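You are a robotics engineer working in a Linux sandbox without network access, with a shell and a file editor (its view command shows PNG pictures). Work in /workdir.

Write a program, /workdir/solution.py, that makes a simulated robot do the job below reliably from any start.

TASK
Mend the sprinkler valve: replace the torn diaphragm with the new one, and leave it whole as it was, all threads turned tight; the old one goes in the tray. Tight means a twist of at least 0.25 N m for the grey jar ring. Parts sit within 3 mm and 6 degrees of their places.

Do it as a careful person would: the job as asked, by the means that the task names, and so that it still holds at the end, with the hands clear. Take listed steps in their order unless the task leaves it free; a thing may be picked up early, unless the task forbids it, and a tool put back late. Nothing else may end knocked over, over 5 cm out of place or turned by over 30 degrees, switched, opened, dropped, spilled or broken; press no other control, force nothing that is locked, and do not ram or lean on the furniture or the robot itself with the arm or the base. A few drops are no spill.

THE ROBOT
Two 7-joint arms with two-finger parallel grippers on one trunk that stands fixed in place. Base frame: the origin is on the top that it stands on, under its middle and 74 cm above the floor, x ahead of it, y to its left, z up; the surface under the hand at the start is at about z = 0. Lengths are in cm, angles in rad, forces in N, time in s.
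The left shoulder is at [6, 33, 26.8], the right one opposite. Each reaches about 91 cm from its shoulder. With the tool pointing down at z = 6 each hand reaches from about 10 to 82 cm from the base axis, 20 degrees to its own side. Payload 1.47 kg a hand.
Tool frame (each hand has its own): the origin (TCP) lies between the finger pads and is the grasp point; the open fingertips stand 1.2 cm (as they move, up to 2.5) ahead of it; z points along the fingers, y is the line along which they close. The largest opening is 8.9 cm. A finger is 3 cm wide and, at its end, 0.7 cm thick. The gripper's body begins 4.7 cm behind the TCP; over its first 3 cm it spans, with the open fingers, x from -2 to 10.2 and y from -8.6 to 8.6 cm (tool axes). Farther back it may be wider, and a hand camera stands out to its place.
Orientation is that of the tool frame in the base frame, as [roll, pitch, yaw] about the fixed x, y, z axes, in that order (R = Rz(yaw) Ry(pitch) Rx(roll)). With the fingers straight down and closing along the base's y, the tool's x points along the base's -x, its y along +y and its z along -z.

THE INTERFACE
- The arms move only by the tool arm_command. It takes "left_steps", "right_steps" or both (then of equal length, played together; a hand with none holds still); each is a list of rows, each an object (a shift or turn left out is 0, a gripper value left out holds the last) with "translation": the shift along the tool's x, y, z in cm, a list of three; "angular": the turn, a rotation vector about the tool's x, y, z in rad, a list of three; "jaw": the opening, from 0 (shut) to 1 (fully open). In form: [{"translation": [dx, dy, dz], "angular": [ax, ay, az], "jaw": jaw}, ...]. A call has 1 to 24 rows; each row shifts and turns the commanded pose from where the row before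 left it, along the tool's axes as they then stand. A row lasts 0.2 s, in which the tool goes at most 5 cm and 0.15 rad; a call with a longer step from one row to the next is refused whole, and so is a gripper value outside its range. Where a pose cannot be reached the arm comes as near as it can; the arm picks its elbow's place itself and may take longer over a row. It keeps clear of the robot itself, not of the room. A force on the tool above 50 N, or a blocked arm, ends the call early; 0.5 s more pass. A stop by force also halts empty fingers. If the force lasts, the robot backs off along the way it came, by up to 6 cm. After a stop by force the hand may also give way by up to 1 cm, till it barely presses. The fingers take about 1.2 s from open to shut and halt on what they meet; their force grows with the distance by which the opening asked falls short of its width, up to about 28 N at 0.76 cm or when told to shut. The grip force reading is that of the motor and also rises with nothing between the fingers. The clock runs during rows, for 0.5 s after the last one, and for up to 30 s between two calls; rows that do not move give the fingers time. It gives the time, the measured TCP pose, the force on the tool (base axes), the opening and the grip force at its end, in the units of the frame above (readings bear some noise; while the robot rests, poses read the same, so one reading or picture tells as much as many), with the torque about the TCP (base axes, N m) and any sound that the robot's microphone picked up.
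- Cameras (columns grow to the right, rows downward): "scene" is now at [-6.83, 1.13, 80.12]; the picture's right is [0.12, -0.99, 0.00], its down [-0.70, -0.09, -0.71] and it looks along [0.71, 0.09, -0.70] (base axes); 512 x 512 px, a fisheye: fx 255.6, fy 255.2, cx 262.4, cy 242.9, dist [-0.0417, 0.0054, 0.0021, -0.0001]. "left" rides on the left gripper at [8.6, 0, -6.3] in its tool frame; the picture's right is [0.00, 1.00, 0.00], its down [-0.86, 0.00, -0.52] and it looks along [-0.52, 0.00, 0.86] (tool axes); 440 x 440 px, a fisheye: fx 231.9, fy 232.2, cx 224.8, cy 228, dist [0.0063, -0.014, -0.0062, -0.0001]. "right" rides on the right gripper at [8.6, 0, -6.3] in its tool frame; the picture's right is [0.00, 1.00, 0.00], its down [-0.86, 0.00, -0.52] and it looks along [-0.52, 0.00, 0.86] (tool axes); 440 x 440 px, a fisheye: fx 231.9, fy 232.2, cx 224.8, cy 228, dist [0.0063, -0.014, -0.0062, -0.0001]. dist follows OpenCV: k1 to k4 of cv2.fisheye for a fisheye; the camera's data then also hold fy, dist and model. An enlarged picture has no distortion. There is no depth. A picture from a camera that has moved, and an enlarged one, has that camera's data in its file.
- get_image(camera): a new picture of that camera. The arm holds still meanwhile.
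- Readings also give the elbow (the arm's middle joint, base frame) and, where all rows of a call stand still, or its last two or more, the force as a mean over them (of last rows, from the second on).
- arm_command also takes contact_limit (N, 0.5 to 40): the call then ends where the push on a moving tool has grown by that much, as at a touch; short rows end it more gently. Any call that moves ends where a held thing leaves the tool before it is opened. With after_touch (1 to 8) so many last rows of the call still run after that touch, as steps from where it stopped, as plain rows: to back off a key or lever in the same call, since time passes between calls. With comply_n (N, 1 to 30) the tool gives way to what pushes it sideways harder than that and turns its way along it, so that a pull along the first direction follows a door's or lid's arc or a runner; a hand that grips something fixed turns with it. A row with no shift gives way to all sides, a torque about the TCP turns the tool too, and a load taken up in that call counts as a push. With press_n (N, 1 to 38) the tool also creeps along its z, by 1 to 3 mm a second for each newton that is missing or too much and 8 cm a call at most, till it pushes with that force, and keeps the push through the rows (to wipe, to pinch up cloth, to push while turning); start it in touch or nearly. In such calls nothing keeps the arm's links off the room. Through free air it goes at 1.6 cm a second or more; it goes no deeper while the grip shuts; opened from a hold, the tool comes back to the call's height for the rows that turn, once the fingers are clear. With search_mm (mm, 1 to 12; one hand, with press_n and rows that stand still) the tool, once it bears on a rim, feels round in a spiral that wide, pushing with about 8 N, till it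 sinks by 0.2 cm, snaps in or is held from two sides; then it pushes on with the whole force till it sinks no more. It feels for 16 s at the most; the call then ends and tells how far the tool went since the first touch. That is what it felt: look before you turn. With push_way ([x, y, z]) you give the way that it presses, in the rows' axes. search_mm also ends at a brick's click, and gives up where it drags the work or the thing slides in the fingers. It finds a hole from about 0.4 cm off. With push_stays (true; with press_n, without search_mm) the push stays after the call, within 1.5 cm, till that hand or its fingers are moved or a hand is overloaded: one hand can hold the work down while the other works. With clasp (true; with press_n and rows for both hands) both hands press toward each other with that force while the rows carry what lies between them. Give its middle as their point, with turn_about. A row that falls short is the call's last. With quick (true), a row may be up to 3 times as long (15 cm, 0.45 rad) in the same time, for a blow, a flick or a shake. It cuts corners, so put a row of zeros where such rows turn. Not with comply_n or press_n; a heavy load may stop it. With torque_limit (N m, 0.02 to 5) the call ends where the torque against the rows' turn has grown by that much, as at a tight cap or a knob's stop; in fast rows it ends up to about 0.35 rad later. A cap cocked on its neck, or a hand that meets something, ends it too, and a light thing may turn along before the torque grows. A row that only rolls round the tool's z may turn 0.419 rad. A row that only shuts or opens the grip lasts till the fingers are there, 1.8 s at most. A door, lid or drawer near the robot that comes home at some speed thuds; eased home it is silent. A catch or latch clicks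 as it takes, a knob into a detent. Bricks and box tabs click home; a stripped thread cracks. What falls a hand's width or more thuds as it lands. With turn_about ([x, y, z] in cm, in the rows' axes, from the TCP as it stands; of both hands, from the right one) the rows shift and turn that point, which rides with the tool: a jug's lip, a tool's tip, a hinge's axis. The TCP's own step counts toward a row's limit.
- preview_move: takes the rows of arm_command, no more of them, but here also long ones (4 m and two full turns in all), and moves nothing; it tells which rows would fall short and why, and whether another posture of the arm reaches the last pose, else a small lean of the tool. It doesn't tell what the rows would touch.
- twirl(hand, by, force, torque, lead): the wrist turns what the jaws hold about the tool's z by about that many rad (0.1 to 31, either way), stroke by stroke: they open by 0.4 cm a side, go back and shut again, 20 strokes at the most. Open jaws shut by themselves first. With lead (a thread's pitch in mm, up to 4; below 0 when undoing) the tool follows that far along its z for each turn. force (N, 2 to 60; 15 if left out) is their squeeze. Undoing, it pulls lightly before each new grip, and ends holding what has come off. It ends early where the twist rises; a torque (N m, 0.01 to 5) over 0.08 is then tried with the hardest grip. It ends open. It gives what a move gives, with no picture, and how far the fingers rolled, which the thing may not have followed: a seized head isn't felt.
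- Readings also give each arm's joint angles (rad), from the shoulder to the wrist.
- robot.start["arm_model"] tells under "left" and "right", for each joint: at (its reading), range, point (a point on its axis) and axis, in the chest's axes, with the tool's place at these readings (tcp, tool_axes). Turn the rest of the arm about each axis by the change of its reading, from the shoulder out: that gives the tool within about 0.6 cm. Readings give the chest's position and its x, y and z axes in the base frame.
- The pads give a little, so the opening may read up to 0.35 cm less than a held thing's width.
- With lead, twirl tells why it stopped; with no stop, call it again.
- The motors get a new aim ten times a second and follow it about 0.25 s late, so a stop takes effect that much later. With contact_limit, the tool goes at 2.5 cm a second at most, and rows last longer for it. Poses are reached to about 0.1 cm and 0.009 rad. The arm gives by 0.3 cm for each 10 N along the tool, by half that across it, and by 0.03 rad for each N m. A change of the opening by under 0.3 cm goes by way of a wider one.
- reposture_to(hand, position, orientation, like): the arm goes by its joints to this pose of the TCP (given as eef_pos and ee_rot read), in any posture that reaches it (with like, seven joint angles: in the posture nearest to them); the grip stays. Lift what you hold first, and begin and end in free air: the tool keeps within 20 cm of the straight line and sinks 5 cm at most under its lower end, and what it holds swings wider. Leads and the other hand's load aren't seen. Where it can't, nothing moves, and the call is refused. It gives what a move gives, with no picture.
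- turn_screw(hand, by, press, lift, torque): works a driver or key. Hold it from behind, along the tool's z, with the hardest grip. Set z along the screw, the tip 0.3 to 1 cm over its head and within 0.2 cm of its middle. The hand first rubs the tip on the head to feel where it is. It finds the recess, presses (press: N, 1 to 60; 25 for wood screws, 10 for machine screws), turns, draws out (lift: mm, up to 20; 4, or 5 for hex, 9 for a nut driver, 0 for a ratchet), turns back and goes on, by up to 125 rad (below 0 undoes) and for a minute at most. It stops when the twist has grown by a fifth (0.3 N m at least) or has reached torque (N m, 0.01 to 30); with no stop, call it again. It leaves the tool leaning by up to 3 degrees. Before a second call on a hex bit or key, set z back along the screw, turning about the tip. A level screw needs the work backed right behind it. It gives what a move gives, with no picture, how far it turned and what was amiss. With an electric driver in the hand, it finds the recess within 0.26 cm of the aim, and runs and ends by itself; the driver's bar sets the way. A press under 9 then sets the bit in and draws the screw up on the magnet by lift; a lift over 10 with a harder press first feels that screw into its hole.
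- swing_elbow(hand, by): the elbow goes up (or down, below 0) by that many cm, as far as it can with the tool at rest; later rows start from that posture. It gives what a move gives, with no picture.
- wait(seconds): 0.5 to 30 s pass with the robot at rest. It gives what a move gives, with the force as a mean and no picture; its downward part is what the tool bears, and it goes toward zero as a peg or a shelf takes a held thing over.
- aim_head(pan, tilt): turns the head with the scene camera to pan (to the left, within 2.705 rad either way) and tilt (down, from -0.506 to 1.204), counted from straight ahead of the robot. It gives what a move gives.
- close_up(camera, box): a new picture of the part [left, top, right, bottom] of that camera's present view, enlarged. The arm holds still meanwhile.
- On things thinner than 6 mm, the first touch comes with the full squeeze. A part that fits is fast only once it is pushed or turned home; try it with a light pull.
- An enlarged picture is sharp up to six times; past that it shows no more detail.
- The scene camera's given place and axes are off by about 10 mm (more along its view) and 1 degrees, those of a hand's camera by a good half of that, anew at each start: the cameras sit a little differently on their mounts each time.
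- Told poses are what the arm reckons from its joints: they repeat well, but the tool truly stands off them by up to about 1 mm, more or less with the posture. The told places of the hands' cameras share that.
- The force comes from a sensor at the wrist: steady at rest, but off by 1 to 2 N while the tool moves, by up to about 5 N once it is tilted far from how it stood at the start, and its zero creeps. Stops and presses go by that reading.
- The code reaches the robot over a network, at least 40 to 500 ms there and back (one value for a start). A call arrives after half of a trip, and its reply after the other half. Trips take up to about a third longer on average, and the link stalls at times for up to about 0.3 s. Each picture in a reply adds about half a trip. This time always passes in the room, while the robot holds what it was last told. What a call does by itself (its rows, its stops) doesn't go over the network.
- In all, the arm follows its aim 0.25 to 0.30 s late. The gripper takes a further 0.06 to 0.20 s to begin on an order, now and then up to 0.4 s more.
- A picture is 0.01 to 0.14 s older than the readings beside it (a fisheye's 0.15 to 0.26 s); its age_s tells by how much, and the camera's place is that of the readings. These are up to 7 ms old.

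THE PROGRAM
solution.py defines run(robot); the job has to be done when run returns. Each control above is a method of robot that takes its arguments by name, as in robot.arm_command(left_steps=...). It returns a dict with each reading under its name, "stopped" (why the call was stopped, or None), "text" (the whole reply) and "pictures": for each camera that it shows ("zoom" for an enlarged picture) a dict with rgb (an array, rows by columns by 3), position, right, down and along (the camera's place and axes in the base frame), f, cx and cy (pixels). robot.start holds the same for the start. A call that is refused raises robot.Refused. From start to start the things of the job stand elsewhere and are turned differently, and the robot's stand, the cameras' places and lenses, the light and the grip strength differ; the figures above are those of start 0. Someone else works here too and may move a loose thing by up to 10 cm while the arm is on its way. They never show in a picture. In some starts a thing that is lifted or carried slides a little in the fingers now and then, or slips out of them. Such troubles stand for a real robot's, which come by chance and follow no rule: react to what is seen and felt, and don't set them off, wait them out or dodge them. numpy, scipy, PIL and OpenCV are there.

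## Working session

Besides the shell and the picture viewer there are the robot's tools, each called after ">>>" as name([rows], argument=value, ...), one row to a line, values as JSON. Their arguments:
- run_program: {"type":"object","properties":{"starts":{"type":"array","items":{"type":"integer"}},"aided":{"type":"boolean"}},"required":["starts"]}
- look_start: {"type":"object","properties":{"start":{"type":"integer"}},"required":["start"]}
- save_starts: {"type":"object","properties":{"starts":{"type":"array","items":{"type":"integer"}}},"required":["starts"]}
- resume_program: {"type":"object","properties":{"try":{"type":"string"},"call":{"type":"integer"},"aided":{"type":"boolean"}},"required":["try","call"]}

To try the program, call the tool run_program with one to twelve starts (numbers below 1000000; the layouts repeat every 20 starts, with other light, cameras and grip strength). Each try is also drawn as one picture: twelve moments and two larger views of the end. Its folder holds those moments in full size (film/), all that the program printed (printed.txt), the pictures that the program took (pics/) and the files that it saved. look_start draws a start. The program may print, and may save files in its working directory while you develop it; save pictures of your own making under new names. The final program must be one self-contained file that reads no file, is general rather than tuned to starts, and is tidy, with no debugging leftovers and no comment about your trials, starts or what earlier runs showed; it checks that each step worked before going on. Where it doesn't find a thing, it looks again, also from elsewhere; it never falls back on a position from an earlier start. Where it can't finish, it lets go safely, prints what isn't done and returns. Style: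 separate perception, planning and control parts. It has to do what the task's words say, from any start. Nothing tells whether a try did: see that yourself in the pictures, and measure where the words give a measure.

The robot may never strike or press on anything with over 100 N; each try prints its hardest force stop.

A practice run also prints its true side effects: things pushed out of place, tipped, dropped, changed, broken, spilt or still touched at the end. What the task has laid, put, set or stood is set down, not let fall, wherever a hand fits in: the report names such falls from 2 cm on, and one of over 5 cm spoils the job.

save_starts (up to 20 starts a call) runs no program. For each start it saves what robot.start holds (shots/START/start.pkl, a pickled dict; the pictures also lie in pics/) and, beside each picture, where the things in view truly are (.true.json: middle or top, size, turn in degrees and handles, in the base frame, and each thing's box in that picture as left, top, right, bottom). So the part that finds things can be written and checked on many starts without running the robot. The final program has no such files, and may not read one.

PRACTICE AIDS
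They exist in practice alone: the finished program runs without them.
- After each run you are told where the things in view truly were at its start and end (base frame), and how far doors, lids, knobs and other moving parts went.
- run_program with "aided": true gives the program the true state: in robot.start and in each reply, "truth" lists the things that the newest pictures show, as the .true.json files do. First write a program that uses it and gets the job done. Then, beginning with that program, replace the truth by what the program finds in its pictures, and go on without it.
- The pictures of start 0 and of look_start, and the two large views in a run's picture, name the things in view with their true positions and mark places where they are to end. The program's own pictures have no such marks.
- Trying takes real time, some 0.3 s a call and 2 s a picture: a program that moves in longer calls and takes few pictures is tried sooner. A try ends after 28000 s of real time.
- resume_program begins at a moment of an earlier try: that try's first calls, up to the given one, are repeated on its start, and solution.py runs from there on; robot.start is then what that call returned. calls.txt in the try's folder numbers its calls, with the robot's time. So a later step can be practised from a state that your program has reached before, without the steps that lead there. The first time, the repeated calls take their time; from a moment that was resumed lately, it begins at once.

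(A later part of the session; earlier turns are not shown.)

```bash
cd /workdir; cat src/c_planning.py
```

```text
# ======================================================================================
# Planning
# ======================================================================================

PLAY = 1.6          # how much wider than a part the fingers open
LAST_FALL = 1.2     # how far a part that is stood up may drop from tilted fingers
LAST_LEAN = 1.8     # from a greater lean an upturned part would only fall back

# width: the opening that holds the part; kind: whether the part is taken UPRIGHT,
# SLANTED so that tilting the hand stands it up, or ANYHOW to get it out of a corner.
Grasp = namedtuple('Grasp', 'tool width kind cost', defaults=[0.0])
UPRIGHT, SLANTED, ANYHOW = range(3)


def from_bracket(points):
    return np.linalg.norm(np.maximum(0, np.abs(points - BRACKET[0]) - BRACKET[1]), axis=-1)


class Obstacles:
    """Distances to what stands on the table, from a grid of heights, and to the mast's bracket that overhangs it."""

    def __init__(self, table, heights):
        self.table, self.heights = table, heights
        self.levels = np.unique(heights[heights > 0])
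        self.distances = np.stack([cv2.distanceTransform((heights < level).astype(np.uint8), cv2.DIST_L2, 5)
                                   for level in self.levels], -1) * table.CELL - table.CELL / 2

    def room(self, points):
        """The distance from each point to the nearest obstacle."""
        above = np.maximum(0, points[..., 2:] - self.levels)
        aside = np.maximum(0, self.distances[self.table.cells(points)])
        return np.minimum(np.hypot(aside, above).min(-1), from_bracket(points))

    def hide(self, points, eye):
        """Which points on the mat lie under or behind an obstacle for a camera at `eye`."""
        hidden = np.zeros(points.shape[:-1], bool)
        for z in np.arange(0.1, min(self.levels[-1], eye[2]), 0.5):
            passed = points + (eye - points) * z / eye[2]
            hidden |= (self.heights[self.table.cells(passed)] > z) | (from_bracket(passed) == 0)
        return hidden


class Table:
    """What is known of the table: the valve's board, the tray, the loose parts and other things."""
    CELL = 0.5
    POINTS = lattice(np.arange(-4, 66, CELL), np.arange(-48, 48, CELL), [0.0])[:, :, 0]
    CLUTTER_HEIGHT = 4.5

    def __init__(self):
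        self.board = self.tray = None
        self.inside = [TORN, SPRING, BONNET, RING]
        self.ring_foot = RING_HOME
        self.loose = {}     # the poses of parts that lie about
        self.lost = {}      # the last known places of parts that have to be looked for
        self.clutter = np.zeros(self.POINTS.shape[:2])
        self.bare = np.zeros(self.POINTS.shape[:2], bool)

    def cells(self, points):
        index = np.round((points[..., :2] - self.POINTS[0, 0, :2]) / self.CELL).astype(int)
        return tuple(np.clip(index[..., k], 0, self.POINTS.shape[k] - 1) for k in (0, 1))

    def distance_from(self, xy):
        return np.linalg.norm(self.POINTS[..., :2] - xy, axis=-1)

    def foot_of(self, part):
        """The height of a part's foot while it is in the valve."""
        return self.ring_foot if part is RING else part.seat

    def stack(self, without=None):
        """The valve's body with the parts that are in it."""
        layers = [(part.shape, self.foot_of(part)) for part in self.inside if part is not without]
        return Stack([(BODY_SHAPE, 0), *layers])

    def put_inside(self, part):
        self.lost.pop(part, None)
        self.inside.append(part)
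        if part is RING:
            self.ring_foot = RING.seat

    def put_loose(self, part, pose):
        """Notes where a lost part has been found; one that still stands is taken to face as it did."""
        last_seen = self.lost.pop(part)
        self.loose[part] = frame(pose[:3, 3], last_seen[:3, :3]) if lean_of(pose) < 1e-3 else pose

    def place_of(self, part):
        if part not in self.loose:
            raise Trouble(f'the {part.name} is not at hand')
        return self.loose[part]

    def lose(self, part, last_seen):
        self.loose.pop(part, None)
        self.inside = [other for other in self.inside if other is not part]
        self.lost[part] = frame([*last_seen[:2, 3], 0], turn(z=yaw_of(last_seen)))

    def in_tray(self, point):
        return self.tray is not None and bool(inside_box(point, self.tray, TRAY))

    def on_valve(self, pose):
        return apart(pose, self.board) < 5 and pose[2, 3] > 5

    def allows(self, part, pose):
        """Whether a part can lie at a pose: not in the air, not sunk into anything, and not where another one is."""
        middle, hull = middle_of(part.shape, pose), transform(pose, part.shape.hull)
        lowest = PIPES[2] - 0.6 if inside_box(middle, self.board, PIPES, -0.9) else 0.0
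        if apart(frame(middle), self.board) < 3:
            lowest = part.seat
        highest = self.obstacles().heights[self.cells(hull)].max()
        return (lowest - 0.9 < hull[:, 2].min() < highest + 1.0
                and all(np.linalg.norm(middle_of(other.shape, at) - middle) > 1.5 for other, at in self.loose.items()))

    def floor(self, point):
        """The height of the level surface under a point."""
        return BOARD[2] if inside_box(point, self.board, BOARD) else TRAY_FLOOR * self.in_tray(point)

    def footprint(self, part):
        """The cells that a loose part covers."""
        cells = self.cells(transform(self.loose[part], part.shape.hull))
        corners = cv2.convexHull(np.stack(cells[::-1], 1).astype(np.int32))
        return cv2.fillConvexPoly(np.zeros(self.clutter.shape, np.uint8), corners, 1) > 0

    def clutter_beside(self, part):
        """The clutter, with any piece that was mapped too large to leave room for a loose part trimmed all round."""
        if part not in self.loose:
            return self.clutter
        needed = self.footprint(part)
        pieces, depth = ndimage.label(self.clutter)[0], ndimage.distance_transform_edt(self.clutter) * self.CELL
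        return self.clutter * ~(np.isin(pieces, pieces[needed]) & (depth <= min(depth[needed].max(), 2.5)))

    def obstacles(self, without=None, clutter=True):
        heights = self.clutter_beside(without) * clutter

        def put(mask, height):
            heights[mask] = np.maximum(heights[mask], height)

        for x, radius, height in MAST:
            put(self.distance_from([x, 0]) < radius, height)
        for shoulder in SHOULDERS.values():
            put(self.distance_from(shoulder) < 9, 32)
        put(inside_box(self.POINTS, self.board, BOARD), BOARD[2])
        put(inside_box(self.POINTS, self.board, PIPES), PIPES[2])
        from_valve = self.distance_from(self.board[:2, 3])
        for shape, foot in self.stack(without).layers:
            for radius, z in shape.profile:
                put(from_valve < radius, foot + z)
        if self.tray is not None:
            outer, inner = (inside_box(self.POINTS, self.tray, TRAY, margin) for margin in (0.4, -0.7))
            put(outer & ~inner, TRAY[2])
        for part, pose in self.loose.items():
            if part is not without:
                put(self.footprint(part), round(transform(pose, part.shape.hull)[:, 2].max(), 1))
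        return Obstacles(self, heights)

    def unexplained(self, view, points, colours, margin, clutter=True):
        """Which points on the mat show neither the mat nor something known."""
        known = self.obstacles(clutter=clutter).hide(points, view.camera[:3, 3])
        if self.tray is not None:
            known |= inside_box(points, self.tray, TRAY)
        cell = points[1, 0, 0] - points[0, 0, 0]
        return colours['shown'] & ~colours['mat'] & (ndimage.distance_transform_edt(~known) * cell > margin)

    def fringe(self, spot):
        """Points on the mat along the foot of all things but the board, a little apart, the nearest to a spot first."""
        taken = self.obstacles().heights > 0
        points = self.POINTS[ndimage.binary_dilation(taken) & ~taken & ~inside_box(self.POINTS, self.board, BOARD, 1)]
        while len(points):
            nearest = points[np.linalg.norm(points - spot[:3, 3], axis=1).argmin()]
            points = points[np.linalg.norm(points - nearest, axis=1) > 4.5]
            yield nearest

    def hiding_places(self, view, spot):
        """Points near a spot at which a lost part may lie: odd patches of a view, then on and against known things."""
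        points = patch_around(spot, 16, 0.2)
        odd = self.unexplained(view, points, view.colours(points), 0.5) & ~view.screened(points)
        patches = [blob[:3, 3] for blob in blobs(points, ndimage.binary_closing(odd, iterations=2), 0.4, 70)]
        on_top = list(transform(self.board, lattice([-9, -3, 3, 9], [-4, 4], [BOARD[2]]).reshape(-1, 3)))
        if self.tray is not None:
            on_top.append(transform(self.tray, [0, 0, TRAY_FLOOR]))

        def nearest(places, reach):
            return sorted((place for place in places if apart(frame(place), spot) < reach),
                          key=lambda place: apart(frame(place), spot))[:5]

        return nearest(patches, np.inf) + nearest(on_top, 14) + nearest(self.fringe(spot), 14)

    def survey(self, view):
        """Notes the bare mat and takes all else that the head camera shows for an obstacle."""
        colours = view.colours(self.POINTS)
        self.bare = colours['mat']
        robot = (self.POINTS[..., 0] < 15) & (np.abs(self.POINTS[..., 1]) < 6.5)
        for shoulder in SHOULDERS.values():
            robot |= self.distance_from(shoulder) < 14
        other = self.unexplained(view, self.POINTS, colours, 1.3, clutter=False) & ~robot
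        other = ndimage.binary_opening(other, np.ones((2, 2)))
        self.clutter = other * self.CLUTTER_HEIGHT
        beyond = self.POINTS[..., 0] > self.board[0, 3] + 2
        labels, count = ndimage.label(ndimage.binary_opening(other & beyond, np.ones((9, 9))))
        silhouettes = [labels == label for label in range(1, count + 1) if label in labels[-6:]]
        for silhouette in silhouettes:
            self.add_card(silhouette)
        if silhouettes:
            card = find_card(view, self.POINTS[max(silhouettes, key=np.sum)])
            if card.support > 0.33:
                self.trim_card(card.pose)

    @staticmethod
    def card_height(depth):
        """A little more than a leaflet's height at some depth behind its foot."""
        return np.minimum(np.ceil(1 + depth * CARD[2] / CARD[0]), CARD[2] + 1.5)

    def add_card(self, silhouette):
        """Takes a large silhouette that runs out of the far side of the map for a leaflet that leans back."""
        corners = cv2.convexHull(np.argwhere(silhouette)[:, ::-1].astype(np.int32))
        covered = cv2.fillConvexPoly(np.zeros(silhouette.shape, np.uint8), corners, 1) > 0
        heights = self.card_height(self.CELL * np.cumsum(covered, 0) + 1) * covered
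        self.clutter = np.maximum(self.clutter, ndimage.maximum_filter(heights, (1, 5)))

    def trim_card(self, foot):
        """Maps the edges of a leaflet closely, from the pose of its foot."""
        depth, aside, _ = np.moveaxis(transform(inverse(foot), self.POINTS), -1, 0)
        beside = np.abs(aside) - CARD[1] / 2
        under = (depth > -0.4) & (beside < 0.2)
        self.clutter[(depth > -1.5) & (beside < 4)] = 0
        self.clutter[under] = self.card_height(depth[under])

    def on_card(self, pose):
        return self.clutter[self.cells(pose[:3, 3])] > self.CLUTTER_HEIGHT

    def parking_spots(self, part):
        """Bare places for a part, the best first: roomy, near the valve and easy to reach."""
        room = self.obstacles(without=part).room(self.POINTS)
        room = np.minimum(room, ndimage.distance_transform_edt(self.bare) * self.CELL + 1) - part.shape.radius
        cramped = sum(np.maximum(0, least - self.distance_from(xy))
                      for xy, least in ((SHOULDERS['left'], 28), (SHOULDERS['right'], 28), ([0, 0], 20)))
        cost = 0.25 * self.distance_from(self.board[:2, 3]) - np.minimum(room, 5.0) + 0.6 * cramped
        cost[(room < 1.5) | (self.POINTS[..., 0] < 10)] = np.inf
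        while np.isfinite(cost.min()):
            spot = self.POINTS[np.unravel_index(cost.argmin(), cost.shape)]
            cost[self.distance_from(spot[:2]) < 4] = np.inf
            yield frame(spot)


def outward(side, pose):
    """The heading away from an arm's base, at which its wrist is in the middle of its range."""
    x, y = pose[:2, 3] - SHOULDERS[side]
    return np.arctan2(y, x)


def from_shoulder(side, point):
    return np.hypot(*(point[:2] - SHOULDERS[side]))


def wrist_of(tool):
    return transform(tool, [0, 0, -WRIST])


def opening_for(width):
    return min(MAX_GAP, width + PLAY)


def tool_over(place, heading, height):
    return frame(place[:3, 3] + [0, 0, height], downward(heading))


def tool_for(place, heading, shape, grip, tilt=None):
    """The tool pose that puts a held shape on a place: at a given tilt, else as upright as the hand can stand it.

    `grip` is the shape's pose in the tool frame.
    """
    axes = downward(heading, tilt or 0.0)
    if tilt is None:
        slant = np.arctan2(grip[0, 2], -grip[2, 2])
        axes = tipping(axes @ grip[:3, 2], turn(z=heading) @ turn(y=slant - np.clip(slant, *TILTS))[:, 2]) @ axes
    return resting(shape, axes @ grip[:3, :3], place[:3, 3]) @ inverse(grip)


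def headings_at(side, place):
    return outward(side, place) + np.linspace(-2.5, 2.5, 21)


def tool_cost(obstacles, side, tool, gap, target):
    """Low where the hand has room, also to shut, and its camera sees the target point; infinite where it can't be."""
    hand = np.vstack([Fingers(gap).underside(), Fingers(max(0.0, gap - PLAY)).underside()])
    room = obstacles.room(transform(tool, hand)).min()
    sight = obstacles.room(np.linspace(target, (tool @ NOMINAL_MOUNT)[:3, 3], 12)[2:]).min()
    twist = abs(wrap(heading_of(tool) - outward(side, tool)))
    cramped = is_tilted(tool) and from_shoulder(side, wrist_of(tool)) < 24
    if room < 0.2 or twist > 2.6 or cramped:
        return np.inf
    return 0.1 * twist ** 2 + 0.1 * twist - min(room, 2.0) - 0.5 * min(sight, 1.5)


def ranked(choices, costs):
    return [choices[k] for k in np.argsort(costs, kind='stable') if np.isfinite(costs[k])]


def rank_tools(obstacles, side, tools, gap, target):
    """The usable tool poses, the best first."""
    return ranked(tools, [tool_cost(obstacles, side, tool, gap, target) for tool in tools])


def plain_grasps(side, part, pose):
    """Grasps in line with a part that stands about upright; the fingers close level."""
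    for heading in headings_at(side, pose):
        axes = tipping([0, 0, 1], pose[:3, 2]) @ downward(heading)
        for aside in (0, -0.6, 0.6, -1.1, 1.1) if abs(axes[2, 1]) < 0.12 else ():
            tool = frame(transform(pose, [0, 0, part.grip]), axes) @ frame([aside, 0, 0])
            yield Grasp(tool, part.width, UPRIGHT, 2.5 * abs(aside))


def slanted_grasps(part, pose):
    """Grasps that pinch a toppled part by its belt so that tilting the hand stands it up."""
    shape, lean = part.shape, lean_of(pose)
    yaws = np.arange(0, 2 * np.pi, 0.3) if lean > 3 else [np.arctan2(pose[1, 2], pose[0, 2])]
    z, x, depth = lattice(np.linspace(*part.belt, 6), np.linspace(-1.2, 1.2, 13),
                          np.arange(0.25, 1.2, 0.1)).reshape(-1, 3).T

    def room_below(part_lean, hand_tilt):
        height = resting(shape, turn(y=part_lean), np.zeros(3))[2, 3] + z * np.cos(part_lean)
        return height - depth * np.cos(hand_tilt) - x * np.sin(hand_tilt) - 1.5 * abs(np.sin(hand_tilt))

    for way, tilt in lattice([1, -1], np.linspace(*TILTS, 9)).reshape(-1, 2):
        slant = way * lean + tilt
        last_tilt = np.clip(slant, *TILTS)
        last_lean = abs(slant - last_tilt)
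        fall = np.maximum(0, 0.2 - room_below(last_lean, last_tilt))
        hold = np.minimum(depth, 1.5 - np.abs(x))
        costs = 5 * max(0, last_lean - 0.1) + abs(tilt) + 0.3 * abs(last_tilt) + 0.5 * fall - 3 * np.minimum(hold, 0.6)
        costs[(room_below(lean, tilt) < 0.2) | (fall > LAST_FALL) | (last_lean > LAST_LEAN)] = np.inf
        k = costs.argmin()
        for yaw in yaws if np.isfinite(costs[k]) else []:
            axes = downward(yaw + np.pi * (way < 0), tilt)
            pinch = [x[k], 0, Fingers(2 * shape.radius).tip - depth[k]]
            yield Grasp(frame(transform(pose, [0, 0, z[k]]) - axes @ pinch, axes), 2 * shape.radius, SLANTED, costs[k])


def rough_grasps(part, pose):
    """Grasps that pinch a part anywhere; best square to its axis, near its middle and deep between the fingers."""
    hull = transform(pose, part.shape.hull)
    yaw = np.arctan2(pose[1, 2], pose[0, 2])
    for skew, tilt, aside, share in lattice(np.arange(12) * np.pi / 6, np.linspace(*TILTS, 7), [-1.15, 0, 1.15],
                                            [0.2, 0.5, 0.8]).reshape(-1, 4):
        axes = downward(yaw + skew, tilt)
        ends = frame(transform(pose, [0, 0, share * part.shape.height]) - aside * axes[:, 0], axes)
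        depth = min(0.6, (ends[2, 3] - 1.5 * abs(np.sin(tilt)) - hull[:, 2].min() - 0.2) / np.cos(tilt))
        x, y, z = transform(inverse(ends), hull).T
        y = y[(np.abs(x) < 1.7) & (z < depth + 0.2)]
        if depth > 0.2 and len(y) and np.ptp(y) + PLAY < MAX_GAP:
            tool = ends @ frame([0, (y.min() + y.max()) / 2, depth - Fingers(np.ptp(y)).tip])
            cost = 2 * abs(np.sin(2 * skew)) + abs(tilt) + 0.5 * abs(aside) + 2 * abs(share - 0.5) - 3 * depth
            yield Grasp(tool, np.ptp(y), ANYHOW, cost)


def rank_grasps(table, side, part, pose, rough):
    """The usable grasps of a loose part, the best first; rough ones if asked for or where no other has room."""
    if from_shoulder(side, pose[:3, 3]) > EASY_REACH and not rough:
        return []
    obstacles, top = table.obstacles(without=part), transform(pose, [0, 0, part.shape.height])

    def usable(grasps):
        return ranked(grasps, [grasp.cost + tool_cost(obstacles, side, grasp.tool, opening_for(grasp.width), top)
                               for grasp in grasps])

    proper = usable(list(slanted_grasps(part, pose) if lean_of(pose) > 0.35 else plain_grasps(side, part, pose)))
    return proper if (proper and not rough) or table.on_valve(pose) else usable(list(rough_grasps(part, pose)))


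def standoff(tool, rise):
    """Where the hand comes from to a pose: from above, but along its tilted fingers near the mast's bracket."""
    if is_tilted(tool) and apart(tool, frame()) < 13:
        return tool @ frame([0, 0, -1.5 * rise])
    return shifted(tool, z=rise)


def in_the_open(pose, distance):
    """A pose shifted toward the open middle of the table."""
    way = np.array([30.0, 0.0]) - pose[:2, 3]
    return shifted(pose, *distance * way / max(np.linalg.norm(way), 1e-6))


def straightened(tool):
    return frame(tool[:3, 3], downward(heading_of(tool))) if is_tilted(tool) else tool


def between(side, start, target, step, swing, twist=None):
    """Poses along a straight move, turning the way that keeps the wrist in its range.

    `twist` is about how far the wrist is turned from its middle at the start, where that is known.
    """
    first = outward(side, start) + (twist or 0.0)
    first += wrap(heading_of(start) - first)
    sweep = outward(side, target) + wrap(heading_of(target) - outward(side, target)) - first
    if abs(wrap(sweep)) < 0.3:
        sweep = wrap(sweep)
    rest = Rotation.from_matrix(start[:3, :3].T @ turn(z=-sweep) @ target[:3, :3]).as_rotvec()
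    shift = target[:3, 3] - start[:3, 3]
    count = max(1, int(np.ceil(max(np.linalg.norm(shift) / step, (abs(sweep) + np.linalg.norm(rest)) / swing))))
    return [frame(start[:3, 3] + shift * t, turn(z=sweep * t) @ start[:3, :3] @ turn(*rest * t))
            for t in np.arange(1, count + 1) / count]


def plan_route(obstacles, side, stops, body, height, clearance=6.5):
    """Waypoints up, across by way of some stops and down, at `height` or as much higher as leaves room for `body`."""
    swept = np.vstack([transform(at_height(pose, 0), body) for a, b in zip(stops, stops[1:])
                       for pose in [a, *between(side, a, b, 1.5, 0.2)]])
    height = max(height, clearance - swept[:, 2].min())
    wanted = min(1.6, obstacles.room(swept + [0, 0, max(height, 40)]).min())
    while obstacles.room(swept + [0, 0, height]).min() < wanted:
        height += 0.5
    return [at_height(stop, height) for stop in stops] + stops[-1:]


def plan_routes(obstacles, side, start, target, body):
    """Routes for `body` (points in the tool frame): a straight one, and others where the arm is short of room."""
    leaving, arriving = [start, straightened(start)], [straightened(target), target]
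    low, high = sorted([start[2, 3], target[2, 3]])
    yield plan_route(obstacles, side, leaving + arriving, body, high)
    awkward = start[0, 3] < 18 or from_shoulder(side, wrist_of(start)) > EASY_REACH
    if awkward or target[0, 3] < 18:
        across = between(side, leaving[1], arriving[0], 5, 0.5)
        detour = [shifted(across[len(across) // 2], x=10)]
        for by_way_of, height in ((detour, high), ([], low), (detour, low)):
            yield plan_route(obstacles, side, leaving + by_way_of + arriving, body, height)
    if awkward:
        way_out = plan_route(obstacles, side, [start, in_the_open(start, 8)], body, start[2, 3], clearance=1.5)[:2]
        yield way_out + plan_route(obstacles, side, [way_out[1], straightened(way_out[1]), *arriving], body, high)
```

```bash
cd /workdir; cat src/d_control.py
```

```text
# ======================================================================================
# Control
# ======================================================================================

LOW_ELBOW = 45.0


class FellShort(Trouble):
    """The arm could not get to a pose."""


class Dropped(Trouble):
    """The held part has left the fingers."""

    def __init__(self, part, place):
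        super().__init__(f'the {part.name} slipped out of the fingers')
        self.part, self.place = part, place


class Link:
    """The robot, with its latest readings."""

    def __init__(self, robot):
        self.robot, self.readings, self.settled = robot, robot.start, False

    def act(self, control, **arguments):
        try:
            self.readings = getattr(self.robot, control)(**arguments)
        except self.robot.Refused as refusal:
            raise Trouble(f'{control} was refused: {refusal}')
        self.settled = False
        return self.readings

    def settle(self):
        if not self.settled:
            self.act('wait', seconds=0.8)
            self.settled = True

    def close_up(self, camera, local, radius):
        """An enlarged picture of the ball of that radius round a point given in the camera's frame."""
        lens = self.robot.start['pictures'][camera]
        size = lens['rgb'].shape[0]
        aside = max(np.hypot(*local[:2]), 1e-6)
        middle = [lens['cx'], lens['cy']] + lens['f'] * np.arctan2(aside, local[2]) * local[:2] / aside
        half = np.clip(lens['f'] * np.arctan(radius / np.linalg.norm(local)), size / 12, size / 2.8)
        u, v = np.clip(middle, half, size - half)
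        self.settle()
        box = [int(u - half), int(v - half), int(u + half), int(v + half)]
        return self.robot.close_up(camera=camera, box=box)['pictures']['zoom']


class Arm:
    """One arm with its gripper and its camera."""

    def __init__(self, link, side):
        self.link, self.side = link, side
        self.sign = 1 if side == 'left' else -1
        self.mount = NOMINAL_MOUNT
        self.told_mount = NOMINAL_MOUNT
        self.looks = []             # pairs of the tool's reading and the camera's pose as told
        self.offset = np.zeros(3)   # of the tool's place as the camera's data give it, from its reading
        self.valve = None           # the valve's axis as this arm sees it, once its camera is calibrated
        self.part = None            # what it holds
        self.grip = None            # that part's pose in the tool frame
        self.grasp = None           # how it was taken
        self.caution = {}           # options for all further moves, once something unseen has been met
        self.aim = self.pose

    def reading(self, name):
        return self.link.readings[f'{self.side}_{name}']

    @property
    def told_pose(self):
        return frame(self.reading('eef_pos'), Rotation.from_euler('xyz', self.reading('ee_rot')).as_matrix())

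    @property
    def pose(self):
        return shifted(self.told_pose, *self.offset)

    @property
    def gap(self):
        return self.reading('finger_gap')

    @property
    def twist(self):
        return self.sign * self.reading('joint angles')[6]

    def body(self):
        """Points on the hand and on what it holds, also should that slide, in the tool frame."""
        points = Fingers(self.gap).underside()
        if self.part is None:
            return points
        held = transform(self.grip, self.part.shape.hull[::3])
        return np.vstack([points, held, held + [0, 0, SLIDE]])

    def settle(self):
        """Lets the arm come to rest, and reckons further moves from where it really is."""
        self.link.settle()
        self.aim = self.pose
        self.check_hold()

    def check_hold(self):
        if self.part is not None and self.gap < self.grasp.width - 0.28:
            part, self.part = self.part, None
            raise Dropped(part, self.pose @ self.grip)

    def hold(self, part, pose, kind=UPRIGHT):
        """Notes that the fingers now hold a part that has the given pose."""
        self.part, self.grip, self.grasp = part, inverse(self.pose) @ pose, Grasp(self.pose, self.gap, kind)

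    def tool_for(self, place, heading):
        tilt = np.arcsin(self.grasp.tool[2, 0]) if self.grasp.kind == ANYHOW else None
        return tool_for(place, heading, self.part.shape, self.grip, tilt)

    def look(self, point, radius):
        self.settle()
        picture = self.link.close_up(self.side, transform(inverse(self.pose @ self.mount), point), radius)
        self.looks.append((self.told_pose, camera_pose(picture)))
        self.reconcile()
        tool = camera_pose(picture) @ inverse(self.told_mount)
        return View(picture, tool @ self.mount, tool, self.gap)

    def reconcile(self):
        """Brings the tool's readings into line with the camera's data, which are steadier."""
        self.offset = np.mean([(camera @ inverse(self.told_mount) - tool)[:3, 3] for tool, camera in self.looks], 0)
        self.aim = self.pose

    def adopt(self, calibration):
        """Takes over a finished calibration of the camera."""
        self.told_mount = mount_as_told(self.looks)
        self.mount = self.told_mount @ inverse(NOMINAL_MOUNT) @ calibration.mount()
        self.valve = calibration.valve()
        self.reconcile()

    @staticmethod
    def rows(start, poses):
        steps = [inverse(a) @ b for a, b in zip([start, *poses], poses)]
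        return [{'translation': step[:3, 3].tolist(),
                 'angular': Rotation.from_matrix(step[:3, :3]).as_rotvec().tolist()} for step in steps]

    def can_follow(self, route):
        poses = [self.aim]
        for stop in route:
            if not np.allclose(stop, poses[-1], atol=0.003):
                unturned = abs(wrap(heading_of(poses[-1]) - heading_of(self.aim))) < 0.01
                poses += between(self.side, poses[-1], stop, 9.0, 0.6, self.twist if unturned else None)
        if len(poses) == 1:
            return True
        if len(poses) > 25:
            poses = [poses[k] for k in np.linspace(0, len(poses) - 1, 25).round().astype(int)]
        try:
            preview = self.link.robot.preview_move(**{f'{self.side}_steps': self.rows(poses[0], poses[1:])})
        except self.link.robot.Refused:
            return False
        return 'fall short' not in preview['text']

    def command(self, rows, **options):
        """Sends rows and checks that a held part is still there; tells whether the call was stopped."""
        reply = self.link.act('arm_command', **{f'{self.side}_steps': rows}, **options)
        short = 'out of reach' in reply['text']
        if reply['stopped'] or short:
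            self.aim = self.pose
        self.check_hold()
        if short:
            raise FellShort(f'the {self.side} arm fell short')
        return bool(reply['stopped'])

    def follow(self, poses, **options):
        for k in range(0, len(poses), 24):
            rows = self.rows(self.aim, poses[k:k + 24])
            self.aim = poses[k:k + 24][-1]
            if self.command(rows, **options):
                return True
        return False

    def feel(self, target, force, step=0.15):
        """Moves straight toward a pose till something pushes back; tells whether it did."""
        return self.follow(between(self.side, self.aim, target, step, 0.05, self.twist), contact_limit=force)

    def move(self, target):
        """Moves straight to a pose through free air."""
        if np.allclose(target, self.aim, atol=0.003):
            return
        step = 4.0 if self.part is None else 2.5
        if self.follow(between(self.side, self.aim, target, step, 0.14, self.twist), **self.caution):
            self.caution = {'contact_limit': 15}
            raise Trouble(f'the {self.side} arm was stopped on its way')

    def keep_elbow_up(self):
        """Swings the elbow back up if it has sunk, which would bring the forearm near the table."""
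        if self.reading('elbow')[2] < LOW_ELBOW:
            self.link.act('swing_elbow', hand=self.side, by=15)
            self.check_hold()

    def roll(self, angle, rate=0.41, lead=0.0, **options):
        """Turns about the tool's z, following a thread of the given pitch."""
        turns = np.linspace(0, angle, int(np.ceil(abs(angle) / rate)) + 1)[1:]
        return self.follow([self.aim @ frame([0, 0, lead * a / (2 * np.pi)], turn(z=a)) for a in turns], **options)

    def set_gap(self, gap):
        self.command([{'jaw': min(1.0, gap / MAX_GAP)}])

    def release(self):
        self.part = None
        self.set_gap(opening_for(self.grasp.width))

    def line_up(self, place):
        """Brings the foot of the held part over a place as closely as the arm can."""
        for _ in range(5):
            self.settle()
            error = (place - self.pose @ self.grip)[:2, 3]
            if np.hypot(*error) < 0.05:
                break
            self.move(shifted(self.aim, *0.8 * error))

    def press(self, force, **options):
        """Pushes along the tool's z with the given force."""
        self.command([{'translation': [0, 0, 0]}] * 10, press_n=force, **options)
        self.aim = self.pose
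```

```bash
cd /workdir; cp solution.py dev/final_v9.py; md5sum solution.py
```

```text
f0d42f62e6a90dcd71c82c743b14e2a4  solution.py
```

>>> run_program(starts=[616,617,618,619,620,621,622,623,624,625,626,627], aided=false)

```text
start 616: the program ran to its end; ended at 738 s after 472 calls; force stops 0; side effects: none; picture: runs/054_start616/film.png
truly, at the start (base frame, cm): new diaphragm middle [6.9, -12.4, 1.6], turned 36.0 degrees; green valve bonnet middle [22.5, 6.0, 11.1], turned -90.0 degrees; grey jar ring middle [22.5, 6.0, 8.7], turned -90.0 degrees; scrap tray top [27.5, -15.4, 0.4], turned -117.0 degrees; valve leaflet middle [50.3, 0.2, 13.3], turned -95.0 degrees; tray middle [27.5, -15.4, 1.2], turned -117.0 degrees; orange grommet middle [28.0, -30.0, 1.9], turned -90.0 degrees; saddle washer middle [22.5, -30.0, 1.7], turned -90.0 degrees; washer board middle [22.5, -30.0, 0.8], turned -90.0 degrees; saddle washer middle [17.0, -30.0, 1.7], turned -90.0 degrees; saddle bolt middle [28.5, -37.5, 1.5], turned -90.0 degrees
truly, at the end (base frame, cm): new diaphragm middle [22.5, 6.0, 8.7], turned 39.0 degrees; green valve bonnet middle [22.5, 6.0, 11.1], turned 30.0 degrees; grey jar ring middle [22.5, 6.0, 8.7], turned -76.0 degrees; torn diaphragm middle [27.8, -15.5, 2.0], turned -56.0 degrees; scrap tray top [27.5, -15.5, 0.4], turned -117.0 degrees; saddle leaflet middle [50.9, -59.0, 13.3], turned -90.0 degrees; drilled pipe middle [32.6, -59.0, 2.5], turned -90.0 degrees; pipe rest middle [32.5, -59.0, 1.1], turned -90.0 degrees; saddle bolt middle [28.5, -43.0, 1.5], turned -90.0 degrees; saddle bolt middle [28.5, -37.5, 1.5], turned -90.0 degrees; orange grommet middle [28.0, -30.0, 1.9], turned -90.0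 degrees
put in the bonnet: the bonnet slipped out of the fingers
The valve is mended and the torn diaphragm is in the tray.

start 617: the program ran to its end; ended at 585 s after 375 calls; force stops 0; side effects: none; picture: runs/054_start617/film.png
truly, at the start (base frame, cm): new diaphragm middle [21.4, -8.7, 1.6], turned -7.0 degrees; green valve bonnet middle [32.5, 6.0, 11.1], turned -90.0 degrees; grey jar ring middle [32.5, 6.0, 8.7], turned -90.0 degrees; scrap tray top [38.0, -17.5, 0.4], turned -90.0 degrees; valve leaflet middle [52.3, 11.6, 13.3], turned -90.0 degrees; tray middle [38.0, -17.5, 1.2], turned -90.0 degrees; orange grommet middle [38.0, -30.0, 1.9], turned -90.0 degrees; saddle washer middle [32.5, -30.0, 1.7], turned -90.0 degrees; saddle washer middle [27.0, -30.0, 1.7], turned -90.0 degrees; washer board middle [32.5, -30.0, 0.8], turned -90.0 degrees
truly, at the end (base frame, cm): new diaphragm middle [32.5, 6.0, 8.7], turned 17.0 degrees; green valve bonnet middle [32.5, 6.0, 11.1], turned -90.0 degrees; grey jar ring middle [32.5, 6.0, 8.7], turned -3.0 degrees; torn diaphragm middle [38.0, -17.4, 2.0], turned -45.0 degrees; scrap tray top [38.0, -17.5, 0.4], turned -90.0 degrees; saddle leaflet middle [60.9, -59.0, 13.3], turned -90.0 degrees; drilled pipe middle [42.6, -59.0, 2.5], turned -90.0 degrees; pipe rest middle [42.5, -59.0, 1.1], turned -90.0 degrees; saddle bolt middle [38.5, -43.0, 1.5], turned -90.0 degrees; saddle bolt middle [38.5, -37.5, 1.5], turned -90.0 degrees
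The valve is mended and the torn diaphragm is in the tray.

start 618: the program ran to its end; ended at 618 s after 365 calls; force stops 0; side effects: none; picture: runs/054_start618/film.png
truly, at the start (base frame, cm): new diaphragm middle [11.2, -2.3, 1.6], turned -122.0 degrees; green valve bonnet middle [27.5, 11.0, 11.1], turned -90.0 degrees; grey jar ring middle [27.5, 11.0, 8.7], turned -90.0 degrees; scrap tray top [25.0, -15.1, 0.4], turned 91.0 degrees; valve leaflet middle [47.3, 16.8, 13.3], turned -86.0 degrees; tray middle [25.0, -15.1, 1.2], turned 91.0 degrees; orange grommet middle [33.0, -25.0, 1.9], turned -90.0 degrees; saddle washer middle [27.5, -25.0, 1.7], turned -90.0 degrees; saddle washer middle [22.0, -25.0, 1.7], turned -90.0 degrees; washer board middle [27.5, -25.0, 0.8], turned -90.0 degrees
truly, at the end (base frame, cm): new diaphragm middle [27.5, 11.0, 8.7], turned -143.0 degrees; green valve bonnet middle [27.5, 11.0, 11.1], turned -90.0 degrees; grey jar ring middle [27.5, 11.0, 8.7], turned -81.0 degrees; torn diaphragm middle [24.8, -15.0, 2.0], turned -41.0 degrees; scrap tray top [25.0, -15.1, 0.4], turned 91.0 degrees; saddle leaflet middle [55.9, -54.0, 13.3], turned -90.0 degrees; drilled pipe middle [37.6, -54.0, 2.5], turned -90.0 degrees; pipe rest middle [37.5, -54.0, 1.1], turned -90.0 degrees; saddle bolt middle [33.5, -38.0, 1.5], turned -90.0 degrees; saddle bolt middle [33.5, -32.5, 1.5], turned -90.0 degrees
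The valve is mended and the torn diaphragm is in the tray.

start 619: the program ran to its end; ended at 711 s after 441 calls; force stops 0; side effects: none; picture: runs/054_start619/film.png
truly, at the start (base frame, cm): new diaphragm middle [11.7, 3.1, 1.6], turned -30.0 degrees; green valve bonnet middle [27.5, 16.0, 11.1], turned -90.0 degrees; grey jar ring middle [27.5, 16.0, 8.7], turned -90.0 degrees; scrap tray top [33.0, -7.5, 0.4], turned -90.0 degrees; valve leaflet middle [54.7, 15.0, 13.3], turned -98.0 degrees; tray middle [33.0, -7.5, 1.2], turned -90.0 degrees
truly, at the end (base frame, cm): new diaphragm middle [27.5, 16.0, 8.7], turned -60.0 degrees; green valve bonnet middle [27.5, 16.0, 11.1], turned -91.0 degrees; grey jar ring middle [27.5, 16.0, 8.7], turned 93.0 degrees; torn diaphragm middle [33.3, -7.5, 2.0], turned -51.0 degrees; scrap tray top [33.0, -7.5, 0.4], turned -90.0 degrees; saddle leaflet middle [55.9, -49.0, 13.3], turned -90.0 degrees; drilled pipe middle [37.6, -49.0, 2.5], turned -90.0 degrees; pipe rest middle [37.5, -49.0, 1.1], turned -90.0 degrees
put in the spring: the spring slipped out of the fingers
The valve is mended and the torn diaphragm is in the tray.

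start 620: the program ran to its end; ended at 538 s after 366 calls; force stops 0; side effects: none; picture: runs/054_start620/film.png
truly, at the start (base frame, cm): new diaphragm middle [17.5, 2.5, 1.6], turned 87.0 degrees; green valve bonnet middle [27.5, 11.0, 11.1], turned -90.0 degrees; grey jar ring middle [27.5, 11.0, 8.7], turned -90.0 degrees; scrap tray top [33.0, -12.5, 0.4], turned -90.0 degrees; valve leaflet middle [53.7, 2.7, 13.3], turned -91.0 degrees; tray middle [33.0, -12.5, 1.2], turned -90.0 degrees; orange grommet middle [33.0, -25.0, 1.9], turned -90.0 degrees; saddle washer middle [27.5, -25.0, 1.7], turned -90.0 degrees
truly, at the end (base frame, cm): new diaphragm middle [27.6, 11.0, 8.7], turned 110.0 degrees; green valve bonnet middle [27.5, 10.9, 11.1], turned -91.0 degrees; grey jar ring middle [27.5, 11.0, 8.7], turned -80.0 degrees; torn diaphragm middle [33.1, -12.6, 2.0], turned -46.0 degrees; scrap tray top [33.0, -12.5, 0.4], turned -90.0 degrees; saddle leaflet middle [55.9, -54.0, 13.3], turned -90.0 degrees; drilled pipe middle [37.6, -54.0, 2.5], turned -90.0 degrees; pipe rest middle [37.5, -54.0, 1.1], turned -90.0 degrees; saddle bolt middle [33.5, -38.0, 1.5], turned -90.0 degrees
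The valve is mended and the torn diaphragm is in the tray.

start 621: the program ran to its end; ended at 527 s after 358 calls; force stops 0; side effects: none; picture: runs/054_start621/film.png
truly, at the start (base frame, cm): new diaphragm middle [12.1, -5.1, 1.6], turned -21.0 degrees; green valve bonnet middle [32.5, 11.0, 11.1], turned -90.0 degrees; grey jar ring middle [32.5, 11.0, 8.7], turned -90.0 degrees; scrap tray top [34.1, -15.8, 0.4], turned 171.0 degrees; valve leaflet middle [51.7, 12.8, 13.3], turned -93.0 degrees; tray middle [34.1, -15.8, 1.2], turned 171.0 degrees; orange grommet middle [38.0, -25.0, 1.9], turned -90.0 degrees; saddle washer middle [32.5, -25.0, 1.7], turned -90.0 degrees; saddle washer middle [27.0, -25.0, 1.7], turned -90.0 degrees; washer board middle [32.5, -25.0, 0.8], turned -90.0 degrees; saddle bolt middle [38.5, -32.5, 1.5], turned -90.0 degrees; lower saddle half middle [27.5, -34.5, 1.0], turned -90.0 degrees; saddle bolt middle [38.5, -38.0, 1.5], turned -90.0 degrees
truly, at the end (base frame, cm): new diaphragm middle [32.5, 11.0, 8.7], turned 21.0 degrees; green valve bonnet middle [32.5, 10.9, 11.1], turned -94.0 degrees; grey jar ring middle [32.5, 11.0, 8.7], turned -78.0 degrees; torn diaphragm middle [33.9, -15.7, 2.0], turned -140.0 degrees; scrap tray top [34.1, -15.8, 0.4], turned 171.0 degrees; drilled pipe middle [42.6, -54.0, 2.5], turned -90.0 degrees; saddle leaflet middle [60.9, -54.0, 13.3], turned -90.0 degrees; pipe rest middle [42.5, -54.0, 1.1], turned -90.0 degrees; saddle bolt middle [38.5, -38.0, 1.5], turned -90.0 degrees; saddle bolt middle [38.5, -32.5, 1.5], turned -90.0 degrees; saddle outlet middle [27.5, -73.0, 2.2], turned -90.0 degrees; lower saddle half middle [27.5, -34.5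, 1.0], turned -90.0 degrees
The valve is mended and the torn diaphragm is in the tray.

start 622: the program ran to its end; ended at 559 s after 356 calls; force stops 0; side effects: none; picture: runs/054_start622/film.png
truly, at the start (base frame, cm): new diaphragm middle [8.5, 6.3, 1.6], turned 159.0 degrees; green valve bonnet middle [27.5, 16.0, 11.1], turned -90.0 degrees; grey jar ring middle [27.5, 16.0, 8.7], turned -90.0 degrees; scrap tray top [17.5, -6.9, 0.4], turned 148.0 degrees; valve leaflet middle [46.4, 21.7, 13.3], turned -80.0 degrees; orange grommet middle [33.0, -20.0, 1.9], turned -90.0 degrees; saddle washer middle [27.5, -20.0, 1.7], turned -90.0 degrees; washer board middle [27.5, -20.0, 0.8], turned -90.0 degrees; tray middle [17.5, -6.9, 1.2], turned 148.0 degrees
truly, at the end (base frame, cm): new diaphragm middle [27.5, 16.0, 8.7], turned 77.0 degrees; green valve bonnet middle [27.5, 16.0, 11.1], turned -91.0 degrees; grey jar ring middle [27.5, 16.0, 8.7], turned -81.0 degrees; torn diaphragm middle [17.5, -6.9, 2.0], turned -169.0 degrees; scrap tray top [17.5, -6.9, 0.4], turned 148.0 degrees; saddle leaflet middle [55.9, -49.0, 13.3], turned -90.0 degrees; drilled pipe middle [37.6, -49.0, 2.5], turned -90.0 degrees; pipe rest middle [37.5, -49.0, 1.1], turned -90.0 degrees; saddle bolt middle [33.5, -33.0, 1.5], turned -90.0 degrees; saddle outlet middle [22.5, -68.0, 2.2], turned -90.0 degrees; valve leaflet middle [46.4, 21.7, 13.3], turned -80.0 degrees; saddle bolt middle [33.5, -27.5, 1.5], turned -90.0 degrees
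The valve is mended and the torn diaphragm is in the tray.

start 623: the program ran to its end; ended at 553 s after 356 calls; force stops 0; side effects: none; picture: runs/054_start623/film.png
truly, at the start (base frame, cm): new diaphragm middle [18.6, 4.7, 1.6], turned 42.0 degrees; green valve bonnet middle [27.5, 16.0, 11.1], turned -90.0 degrees; grey jar ring middle [27.5, 16.0, 8.7], turned -90.0 degrees; scrap tray top [33.0, -7.5, 0.4], turned -90.0 degrees; tray middle [33.0, -7.5, 1.2], turned -90.0 degrees; orange grommet middle [33.0, -20.0, 1.9], turned -90.0 degrees; saddle washer middle [27.5, -20.0, 1.7], turned -90.0 degrees; saddle washer middle [22.0, -20.0, 1.7], turned -90.0 degrees; washer board middle [27.5, -20.0, 0.8], turned -90.0 degrees; valve leaflet middle [54.7, 20.3, 13.3], turned -85.0 degrees; saddle bolt middle [33.5, -27.5, 1.5], turned -90.0 degrees; lower saddle half middle [22.5, -29.5, 1.0], turned -90.0 degrees
truly, at the end (base frame, cm): new diaphragm middle [27.6, 16.0, 8.7], turned 42.0 degrees; green valve bonnet middle [27.5, 16.0, 11.1], turned -91.0 degrees; grey jar ring middle [27.5, 16.0, 8.7], turned -78.0 degrees; torn diaphragm middle [33.1, -7.8, 2.0], turned -51.0 degrees; scrap tray top [33.0, -7.5, 0.4], turned -90.0 degrees; saddle leaflet middle [55.9, -49.0, 13.3], turned -90.0 degrees; drilled pipe middle [37.6, -49.0, 2.5], turned -90.0 degrees; pipe rest middle [37.5, -49.0, 1.1], turned -90.0 degrees; saddle bolt middle [33.5, -33.0, 1.5], turned -90.0 degrees; saddle outlet middle [22.5, -68.0, 2.2], turned -90.0 degrees; saddle bolt middle [33.5, -27.5, 1.5], turned -90.0 degrees
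The valve is mended and the torn diaphragm is in the tray.

start 624: the program ran to its end; ended at 654 s after 379 calls; force stops 0; side effects: none; picture: runs/054_start624/film.png
truly, at the start (base frame, cm): new diaphragm middle [34.6, 6.6, 1.6], turned 142.0 degrees; green valve bonnet middle [27.5, 11.0, 11.1], turned -90.0 degrees; grey jar ring middle [27.5, 11.0, 8.7], turned -90.0 degrees; scrap tray top [13.6, -7.9, 0.4], turned 86.0 degrees; valve leaflet middle [52.4, 19.3, 13.3], turned -81.0 degrees; orange grommet middle [33.0, -25.0, 1.9], turned -90.0 degrees; saddle washer middle [27.5, -25.0, 1.7], turned -90.0 degrees; washer board middle [27.5, -25.0, 0.8], turned -90.0 degrees; saddle washer middle [22.0, -25.0, 1.7], turned -90.0 degrees; saddle bolt middle [33.5, -32.5, 1.5], turned -90.0 degrees; tray middle [13.6, -7.9, 1.2], turned 86.0 degrees; saddle bolt middle [33.5, -38.0, 1.5], turned -90.0 degrees
truly, at the end (base frame, cm): new diaphragm middle [27.5, 11.0, 8.7], turned 102.0 degrees; green valve bonnet middle [27.5, 11.0, 11.1], turned -90.0 degrees; grey jar ring middle [27.5, 11.0, 8.7], turned 95.0 degrees; torn diaphragm middle [13.5, -7.8, 2.0], turned -138.0 degrees; scrap tray top [13.6, -7.9, 0.4], turned 86.0 degrees; saddle leaflet middle [55.9, -54.0, 13.3], turned -90.0 degrees; drilled pipe middle [37.6, -54.0, 2.5], turned -90.0 degrees; pipe rest middle [37.5, -54.0, 1.1], turned -90.0 degrees; saddle bolt middle [33.5, -38.0, 1.5], turned -90.0 degrees; saddle bolt middle [33.5, -32.5, 1.5], turned -90.0 degrees; saddle outlet middle [22.5, -73.0, 2.2], turned -90.0 degrees; lower saddle half middle [22.5, -34.5, 1.0], turned -90.0 degrees
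The valve is mended and the torn diaphragm is in the tray.

start 625: the program ran to its end; ended at 577 s after 369 calls; force stops 0; side effects: none; picture: runs/054_start625/film.png
truly, at the start (base frame, cm): new diaphragm middle [39.7, 10.6, 1.6], turned 137.0 degrees; green valve bonnet middle [32.5, 21.0, 11.1], turned -90.0 degrees; grey jar ring middle [32.5, 21.0, 8.7], turned -90.0 degrees; scrap tray top [19.6, -2.8, 0.4], turned 130.0 degrees; tray middle [19.6, -2.8, 1.2], turned 130.0 degrees; valve leaflet middle [55.8, 17.5, 13.3], turned -96.0 degrees; saddle washer middle [32.5, -15.0, 1.7], turned -90.0 degrees; orange grommet middle [38.0, -15.0, 1.9], turned -90.0 degrees; saddle washer middle [27.0, -15.0, 1.7], turned -90.0 degrees; washer board middle [32.5, -15.0, 0.8], turned -90.0 degrees
truly, at the end (base frame, cm): new diaphragm middle [32.5, 21.0, 8.7], turned 161.0 degrees; green valve bonnet middle [32.6, 21.0, 11.1], turned -87.0 degrees; grey jar ring middle [32.5, 21.0, 8.7], turned -86.0 degrees; torn diaphragm middle [19.6, -3.0, 2.0], turned 168.0 degrees; scrap tray top [19.6, -2.8, 0.4], turned 130.0 degrees; drilled pipe middle [42.6, -44.0, 2.5], turned -90.0 degrees; saddle leaflet middle [60.9, -44.0, 13.3], turned -90.0 degrees; pipe rest middle [42.5, -44.0, 1.1], turned -90.0 degrees; saddle outlet middle [27.5, -63.0, 2.2], turned -90.0 degrees
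The valve is mended and the torn diaphragm is in the tray.

start 626: the program ran to its end; ended at 545 s after 388 calls; force stops 0; side effects: none; picture: runs/054_start626/film.png
truly, at the start (base frame, cm): new diaphragm middle [32.7, -3.4, 1.6], turned -143.0 degrees; green valve bonnet middle [32.5, 16.0, 11.1], turned -90.0 degrees; grey jar ring middle [32.5, 16.0, 8.7], turned -90.0 degrees; scrap tray top [21.8, -9.5, 0.4], turned 99.0 degrees; valve leaflet middle [59.0, 14.1, 13.3], turned -85.0 degrees; orange grommet middle [38.0, -20.0, 1.9], turned -90.0 degrees; saddle washer middle [32.5, -20.0, 1.7], turned -90.0 degrees; tray middle [21.8, -9.5, 1.2], turned 99.0 degrees; washer board middle [32.5, -20.0, 0.8], turned -90.0 degrees; saddle washer middle [27.0, -20.0, 1.7], turned -90.0 degrees
truly, at the end (base frame, cm): new diaphragm middle [32.5, 16.0, 8.7], turned -107.0 degrees; green valve bonnet middle [32.5, 16.0, 11.1], turned -89.0 degrees; grey jar ring middle [32.5, 16.0, 8.7], turned -73.0 degrees; torn diaphragm middle [22.1, -9.6, 2.0], turned -55.0 degrees; scrap tray top [21.8, -9.5, 0.4], turned 99.0 degrees; drilled pipe middle [42.6, -49.0, 2.5], turned -90.0 degrees; saddle leaflet middle [60.9, -49.0, 13.3], turned -90.0 degrees; pipe rest middle [42.5, -49.0, 1.1], turned -90.0 degrees; saddle outlet middle [27.5, -68.0, 2.2], turned -90.0 degrees; saddle bolt middle [38.5, -33.0, 1.5], turned -90.0 degrees
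The valve is mended and the torn diaphragm is in the tray.

start 627: the program ran to its end; ended at 637 s after 357 calls; force stops 0; side effects: none; picture: runs/054_start627/film.png
truly, at the start (base frame, cm): new diaphragm middle [24.7, 15.7, 1.6], turned 148.0 degrees; green valve bonnet middle [32.5, 21.0, 11.1], turned -90.0 degrees; grey jar ring middle [32.5, 21.0, 8.7], turned -90.0 degrees; scrap tray top [35.9, -2.9, 0.4], turned 161.0 degrees; tray middle [35.9, -2.9, 1.2], turned 161.0 degrees; valve leaflet middle [57.3, 25.7, 13.3], turned -95.0 degrees; orange grommet middle [38.0, -15.0, 1.9], turned -90.0 degrees; saddle washer middle [32.5, -15.0, 1.7], turned -90.0 degrees; washer board middle [32.5, -15.0, 0.8], turned -90.0 degrees; saddle washer middle [27.0, -15.0, 1.7], turned -90.0 degrees; saddle bolt middle [38.5, -22.5, 1.5], turned -90.0 degrees
truly, at the end (base frame, cm): new diaphragm middle [32.5, 21.0, 8.7], turned 139.0 degrees; green valve bonnet middle [32.4, 21.0, 11.1], turned -90.0 degrees; grey jar ring middle [32.5, 21.0, 8.7], turned -80.0 degrees; torn diaphragm middle [36.0, -3.0, 2.0], turned -173.0 degrees; scrap tray top [35.9, -2.9, 0.4], turned 161.0 degrees; drilled pipe middle [42.6, -44.0, 2.5], turned -90.0 degrees; saddle leaflet middle [60.9, -44.0, 13.3], turned -90.0 degrees; pipe rest middle [42.5, -44.0, 1.1], turned -90.0 degrees; saddle outlet middle [27.5, -63.0, 2.2], turned -90.0 degrees; valve leaflet middle [57.3, 25.7, 13.3], turned -95.0 degrees; saddle bolt middle [38.5, -28.0, 1.5], turned -90.0 degrees
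The valve is mended and the torn diaphragm is in the tray.
```

```bash
cd /workdir; cat dev/sheet.py; ls runs/054_start616/ runs/054_start616/pics | head -30; ls runs/054_start616/pics | grep -c zoom.png; cat runs/054_start616/printed.txt; grep -n "close_up" runs/054_start616/calls.txt | wc -l; sed -n 1,5p runs/054_start616/calls.txt
```

```text
import sys,glob,os
from PIL import Image, ImageDraw
run=sys.argv[1]; a,b=int(sys.argv[2]),int(sys.argv[3]); S=int(sys.argv[4]) if len(sys.argv)>4 else 240
fs=[f for f in sorted(glob.glob(f'runs/{run}/pics/*_zoom.png')) if a<=int(os.path.basename(f)[:3])<=b]
n=len(fs); C=max(1,1440//S); R=(n+C-1)//C
im=Image.new('RGB',(C*S,R*S))
for k,f in enumerate(fs):
    t=Image.open(f).convert('RGB').resize((S,S),Image.LANCZOS); ImageDraw.Draw(t).text((3,3),os.path.basename(f)[:3],fill=(255,255,0))
    im.paste(t,((k%C)*S,(k//C)*S))
im.save('pics/a.png')
runs/054_start616/:
calls.txt
film
film.png
pics
printed.txt
solution.py

runs/054_start616/pics:
000_left.json
000_left.png
000_right.json
000_right.png
000_scene.json
000_scene.png
009_scene.json
009_scene.png
011_zoom.json
011_zoom.png
012_scene.json
012_scene.png
013_zoom.json
013_zoom.png
020_zoom.json
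020_zoom.png
026_zoom.json
026_zoom.png
033_zoom.json
033_zoom.png
040_zoom.json
68
put in the bonnet: the bonnet slipped out of the fingers
The valve is mended and the torn diaphragm is in the tray.
68
1 1.4 s wait
2 7.0 s arm_command
3 8.3 s arm_command
4 13.9 s arm_command
5 15.4 s arm_command
```

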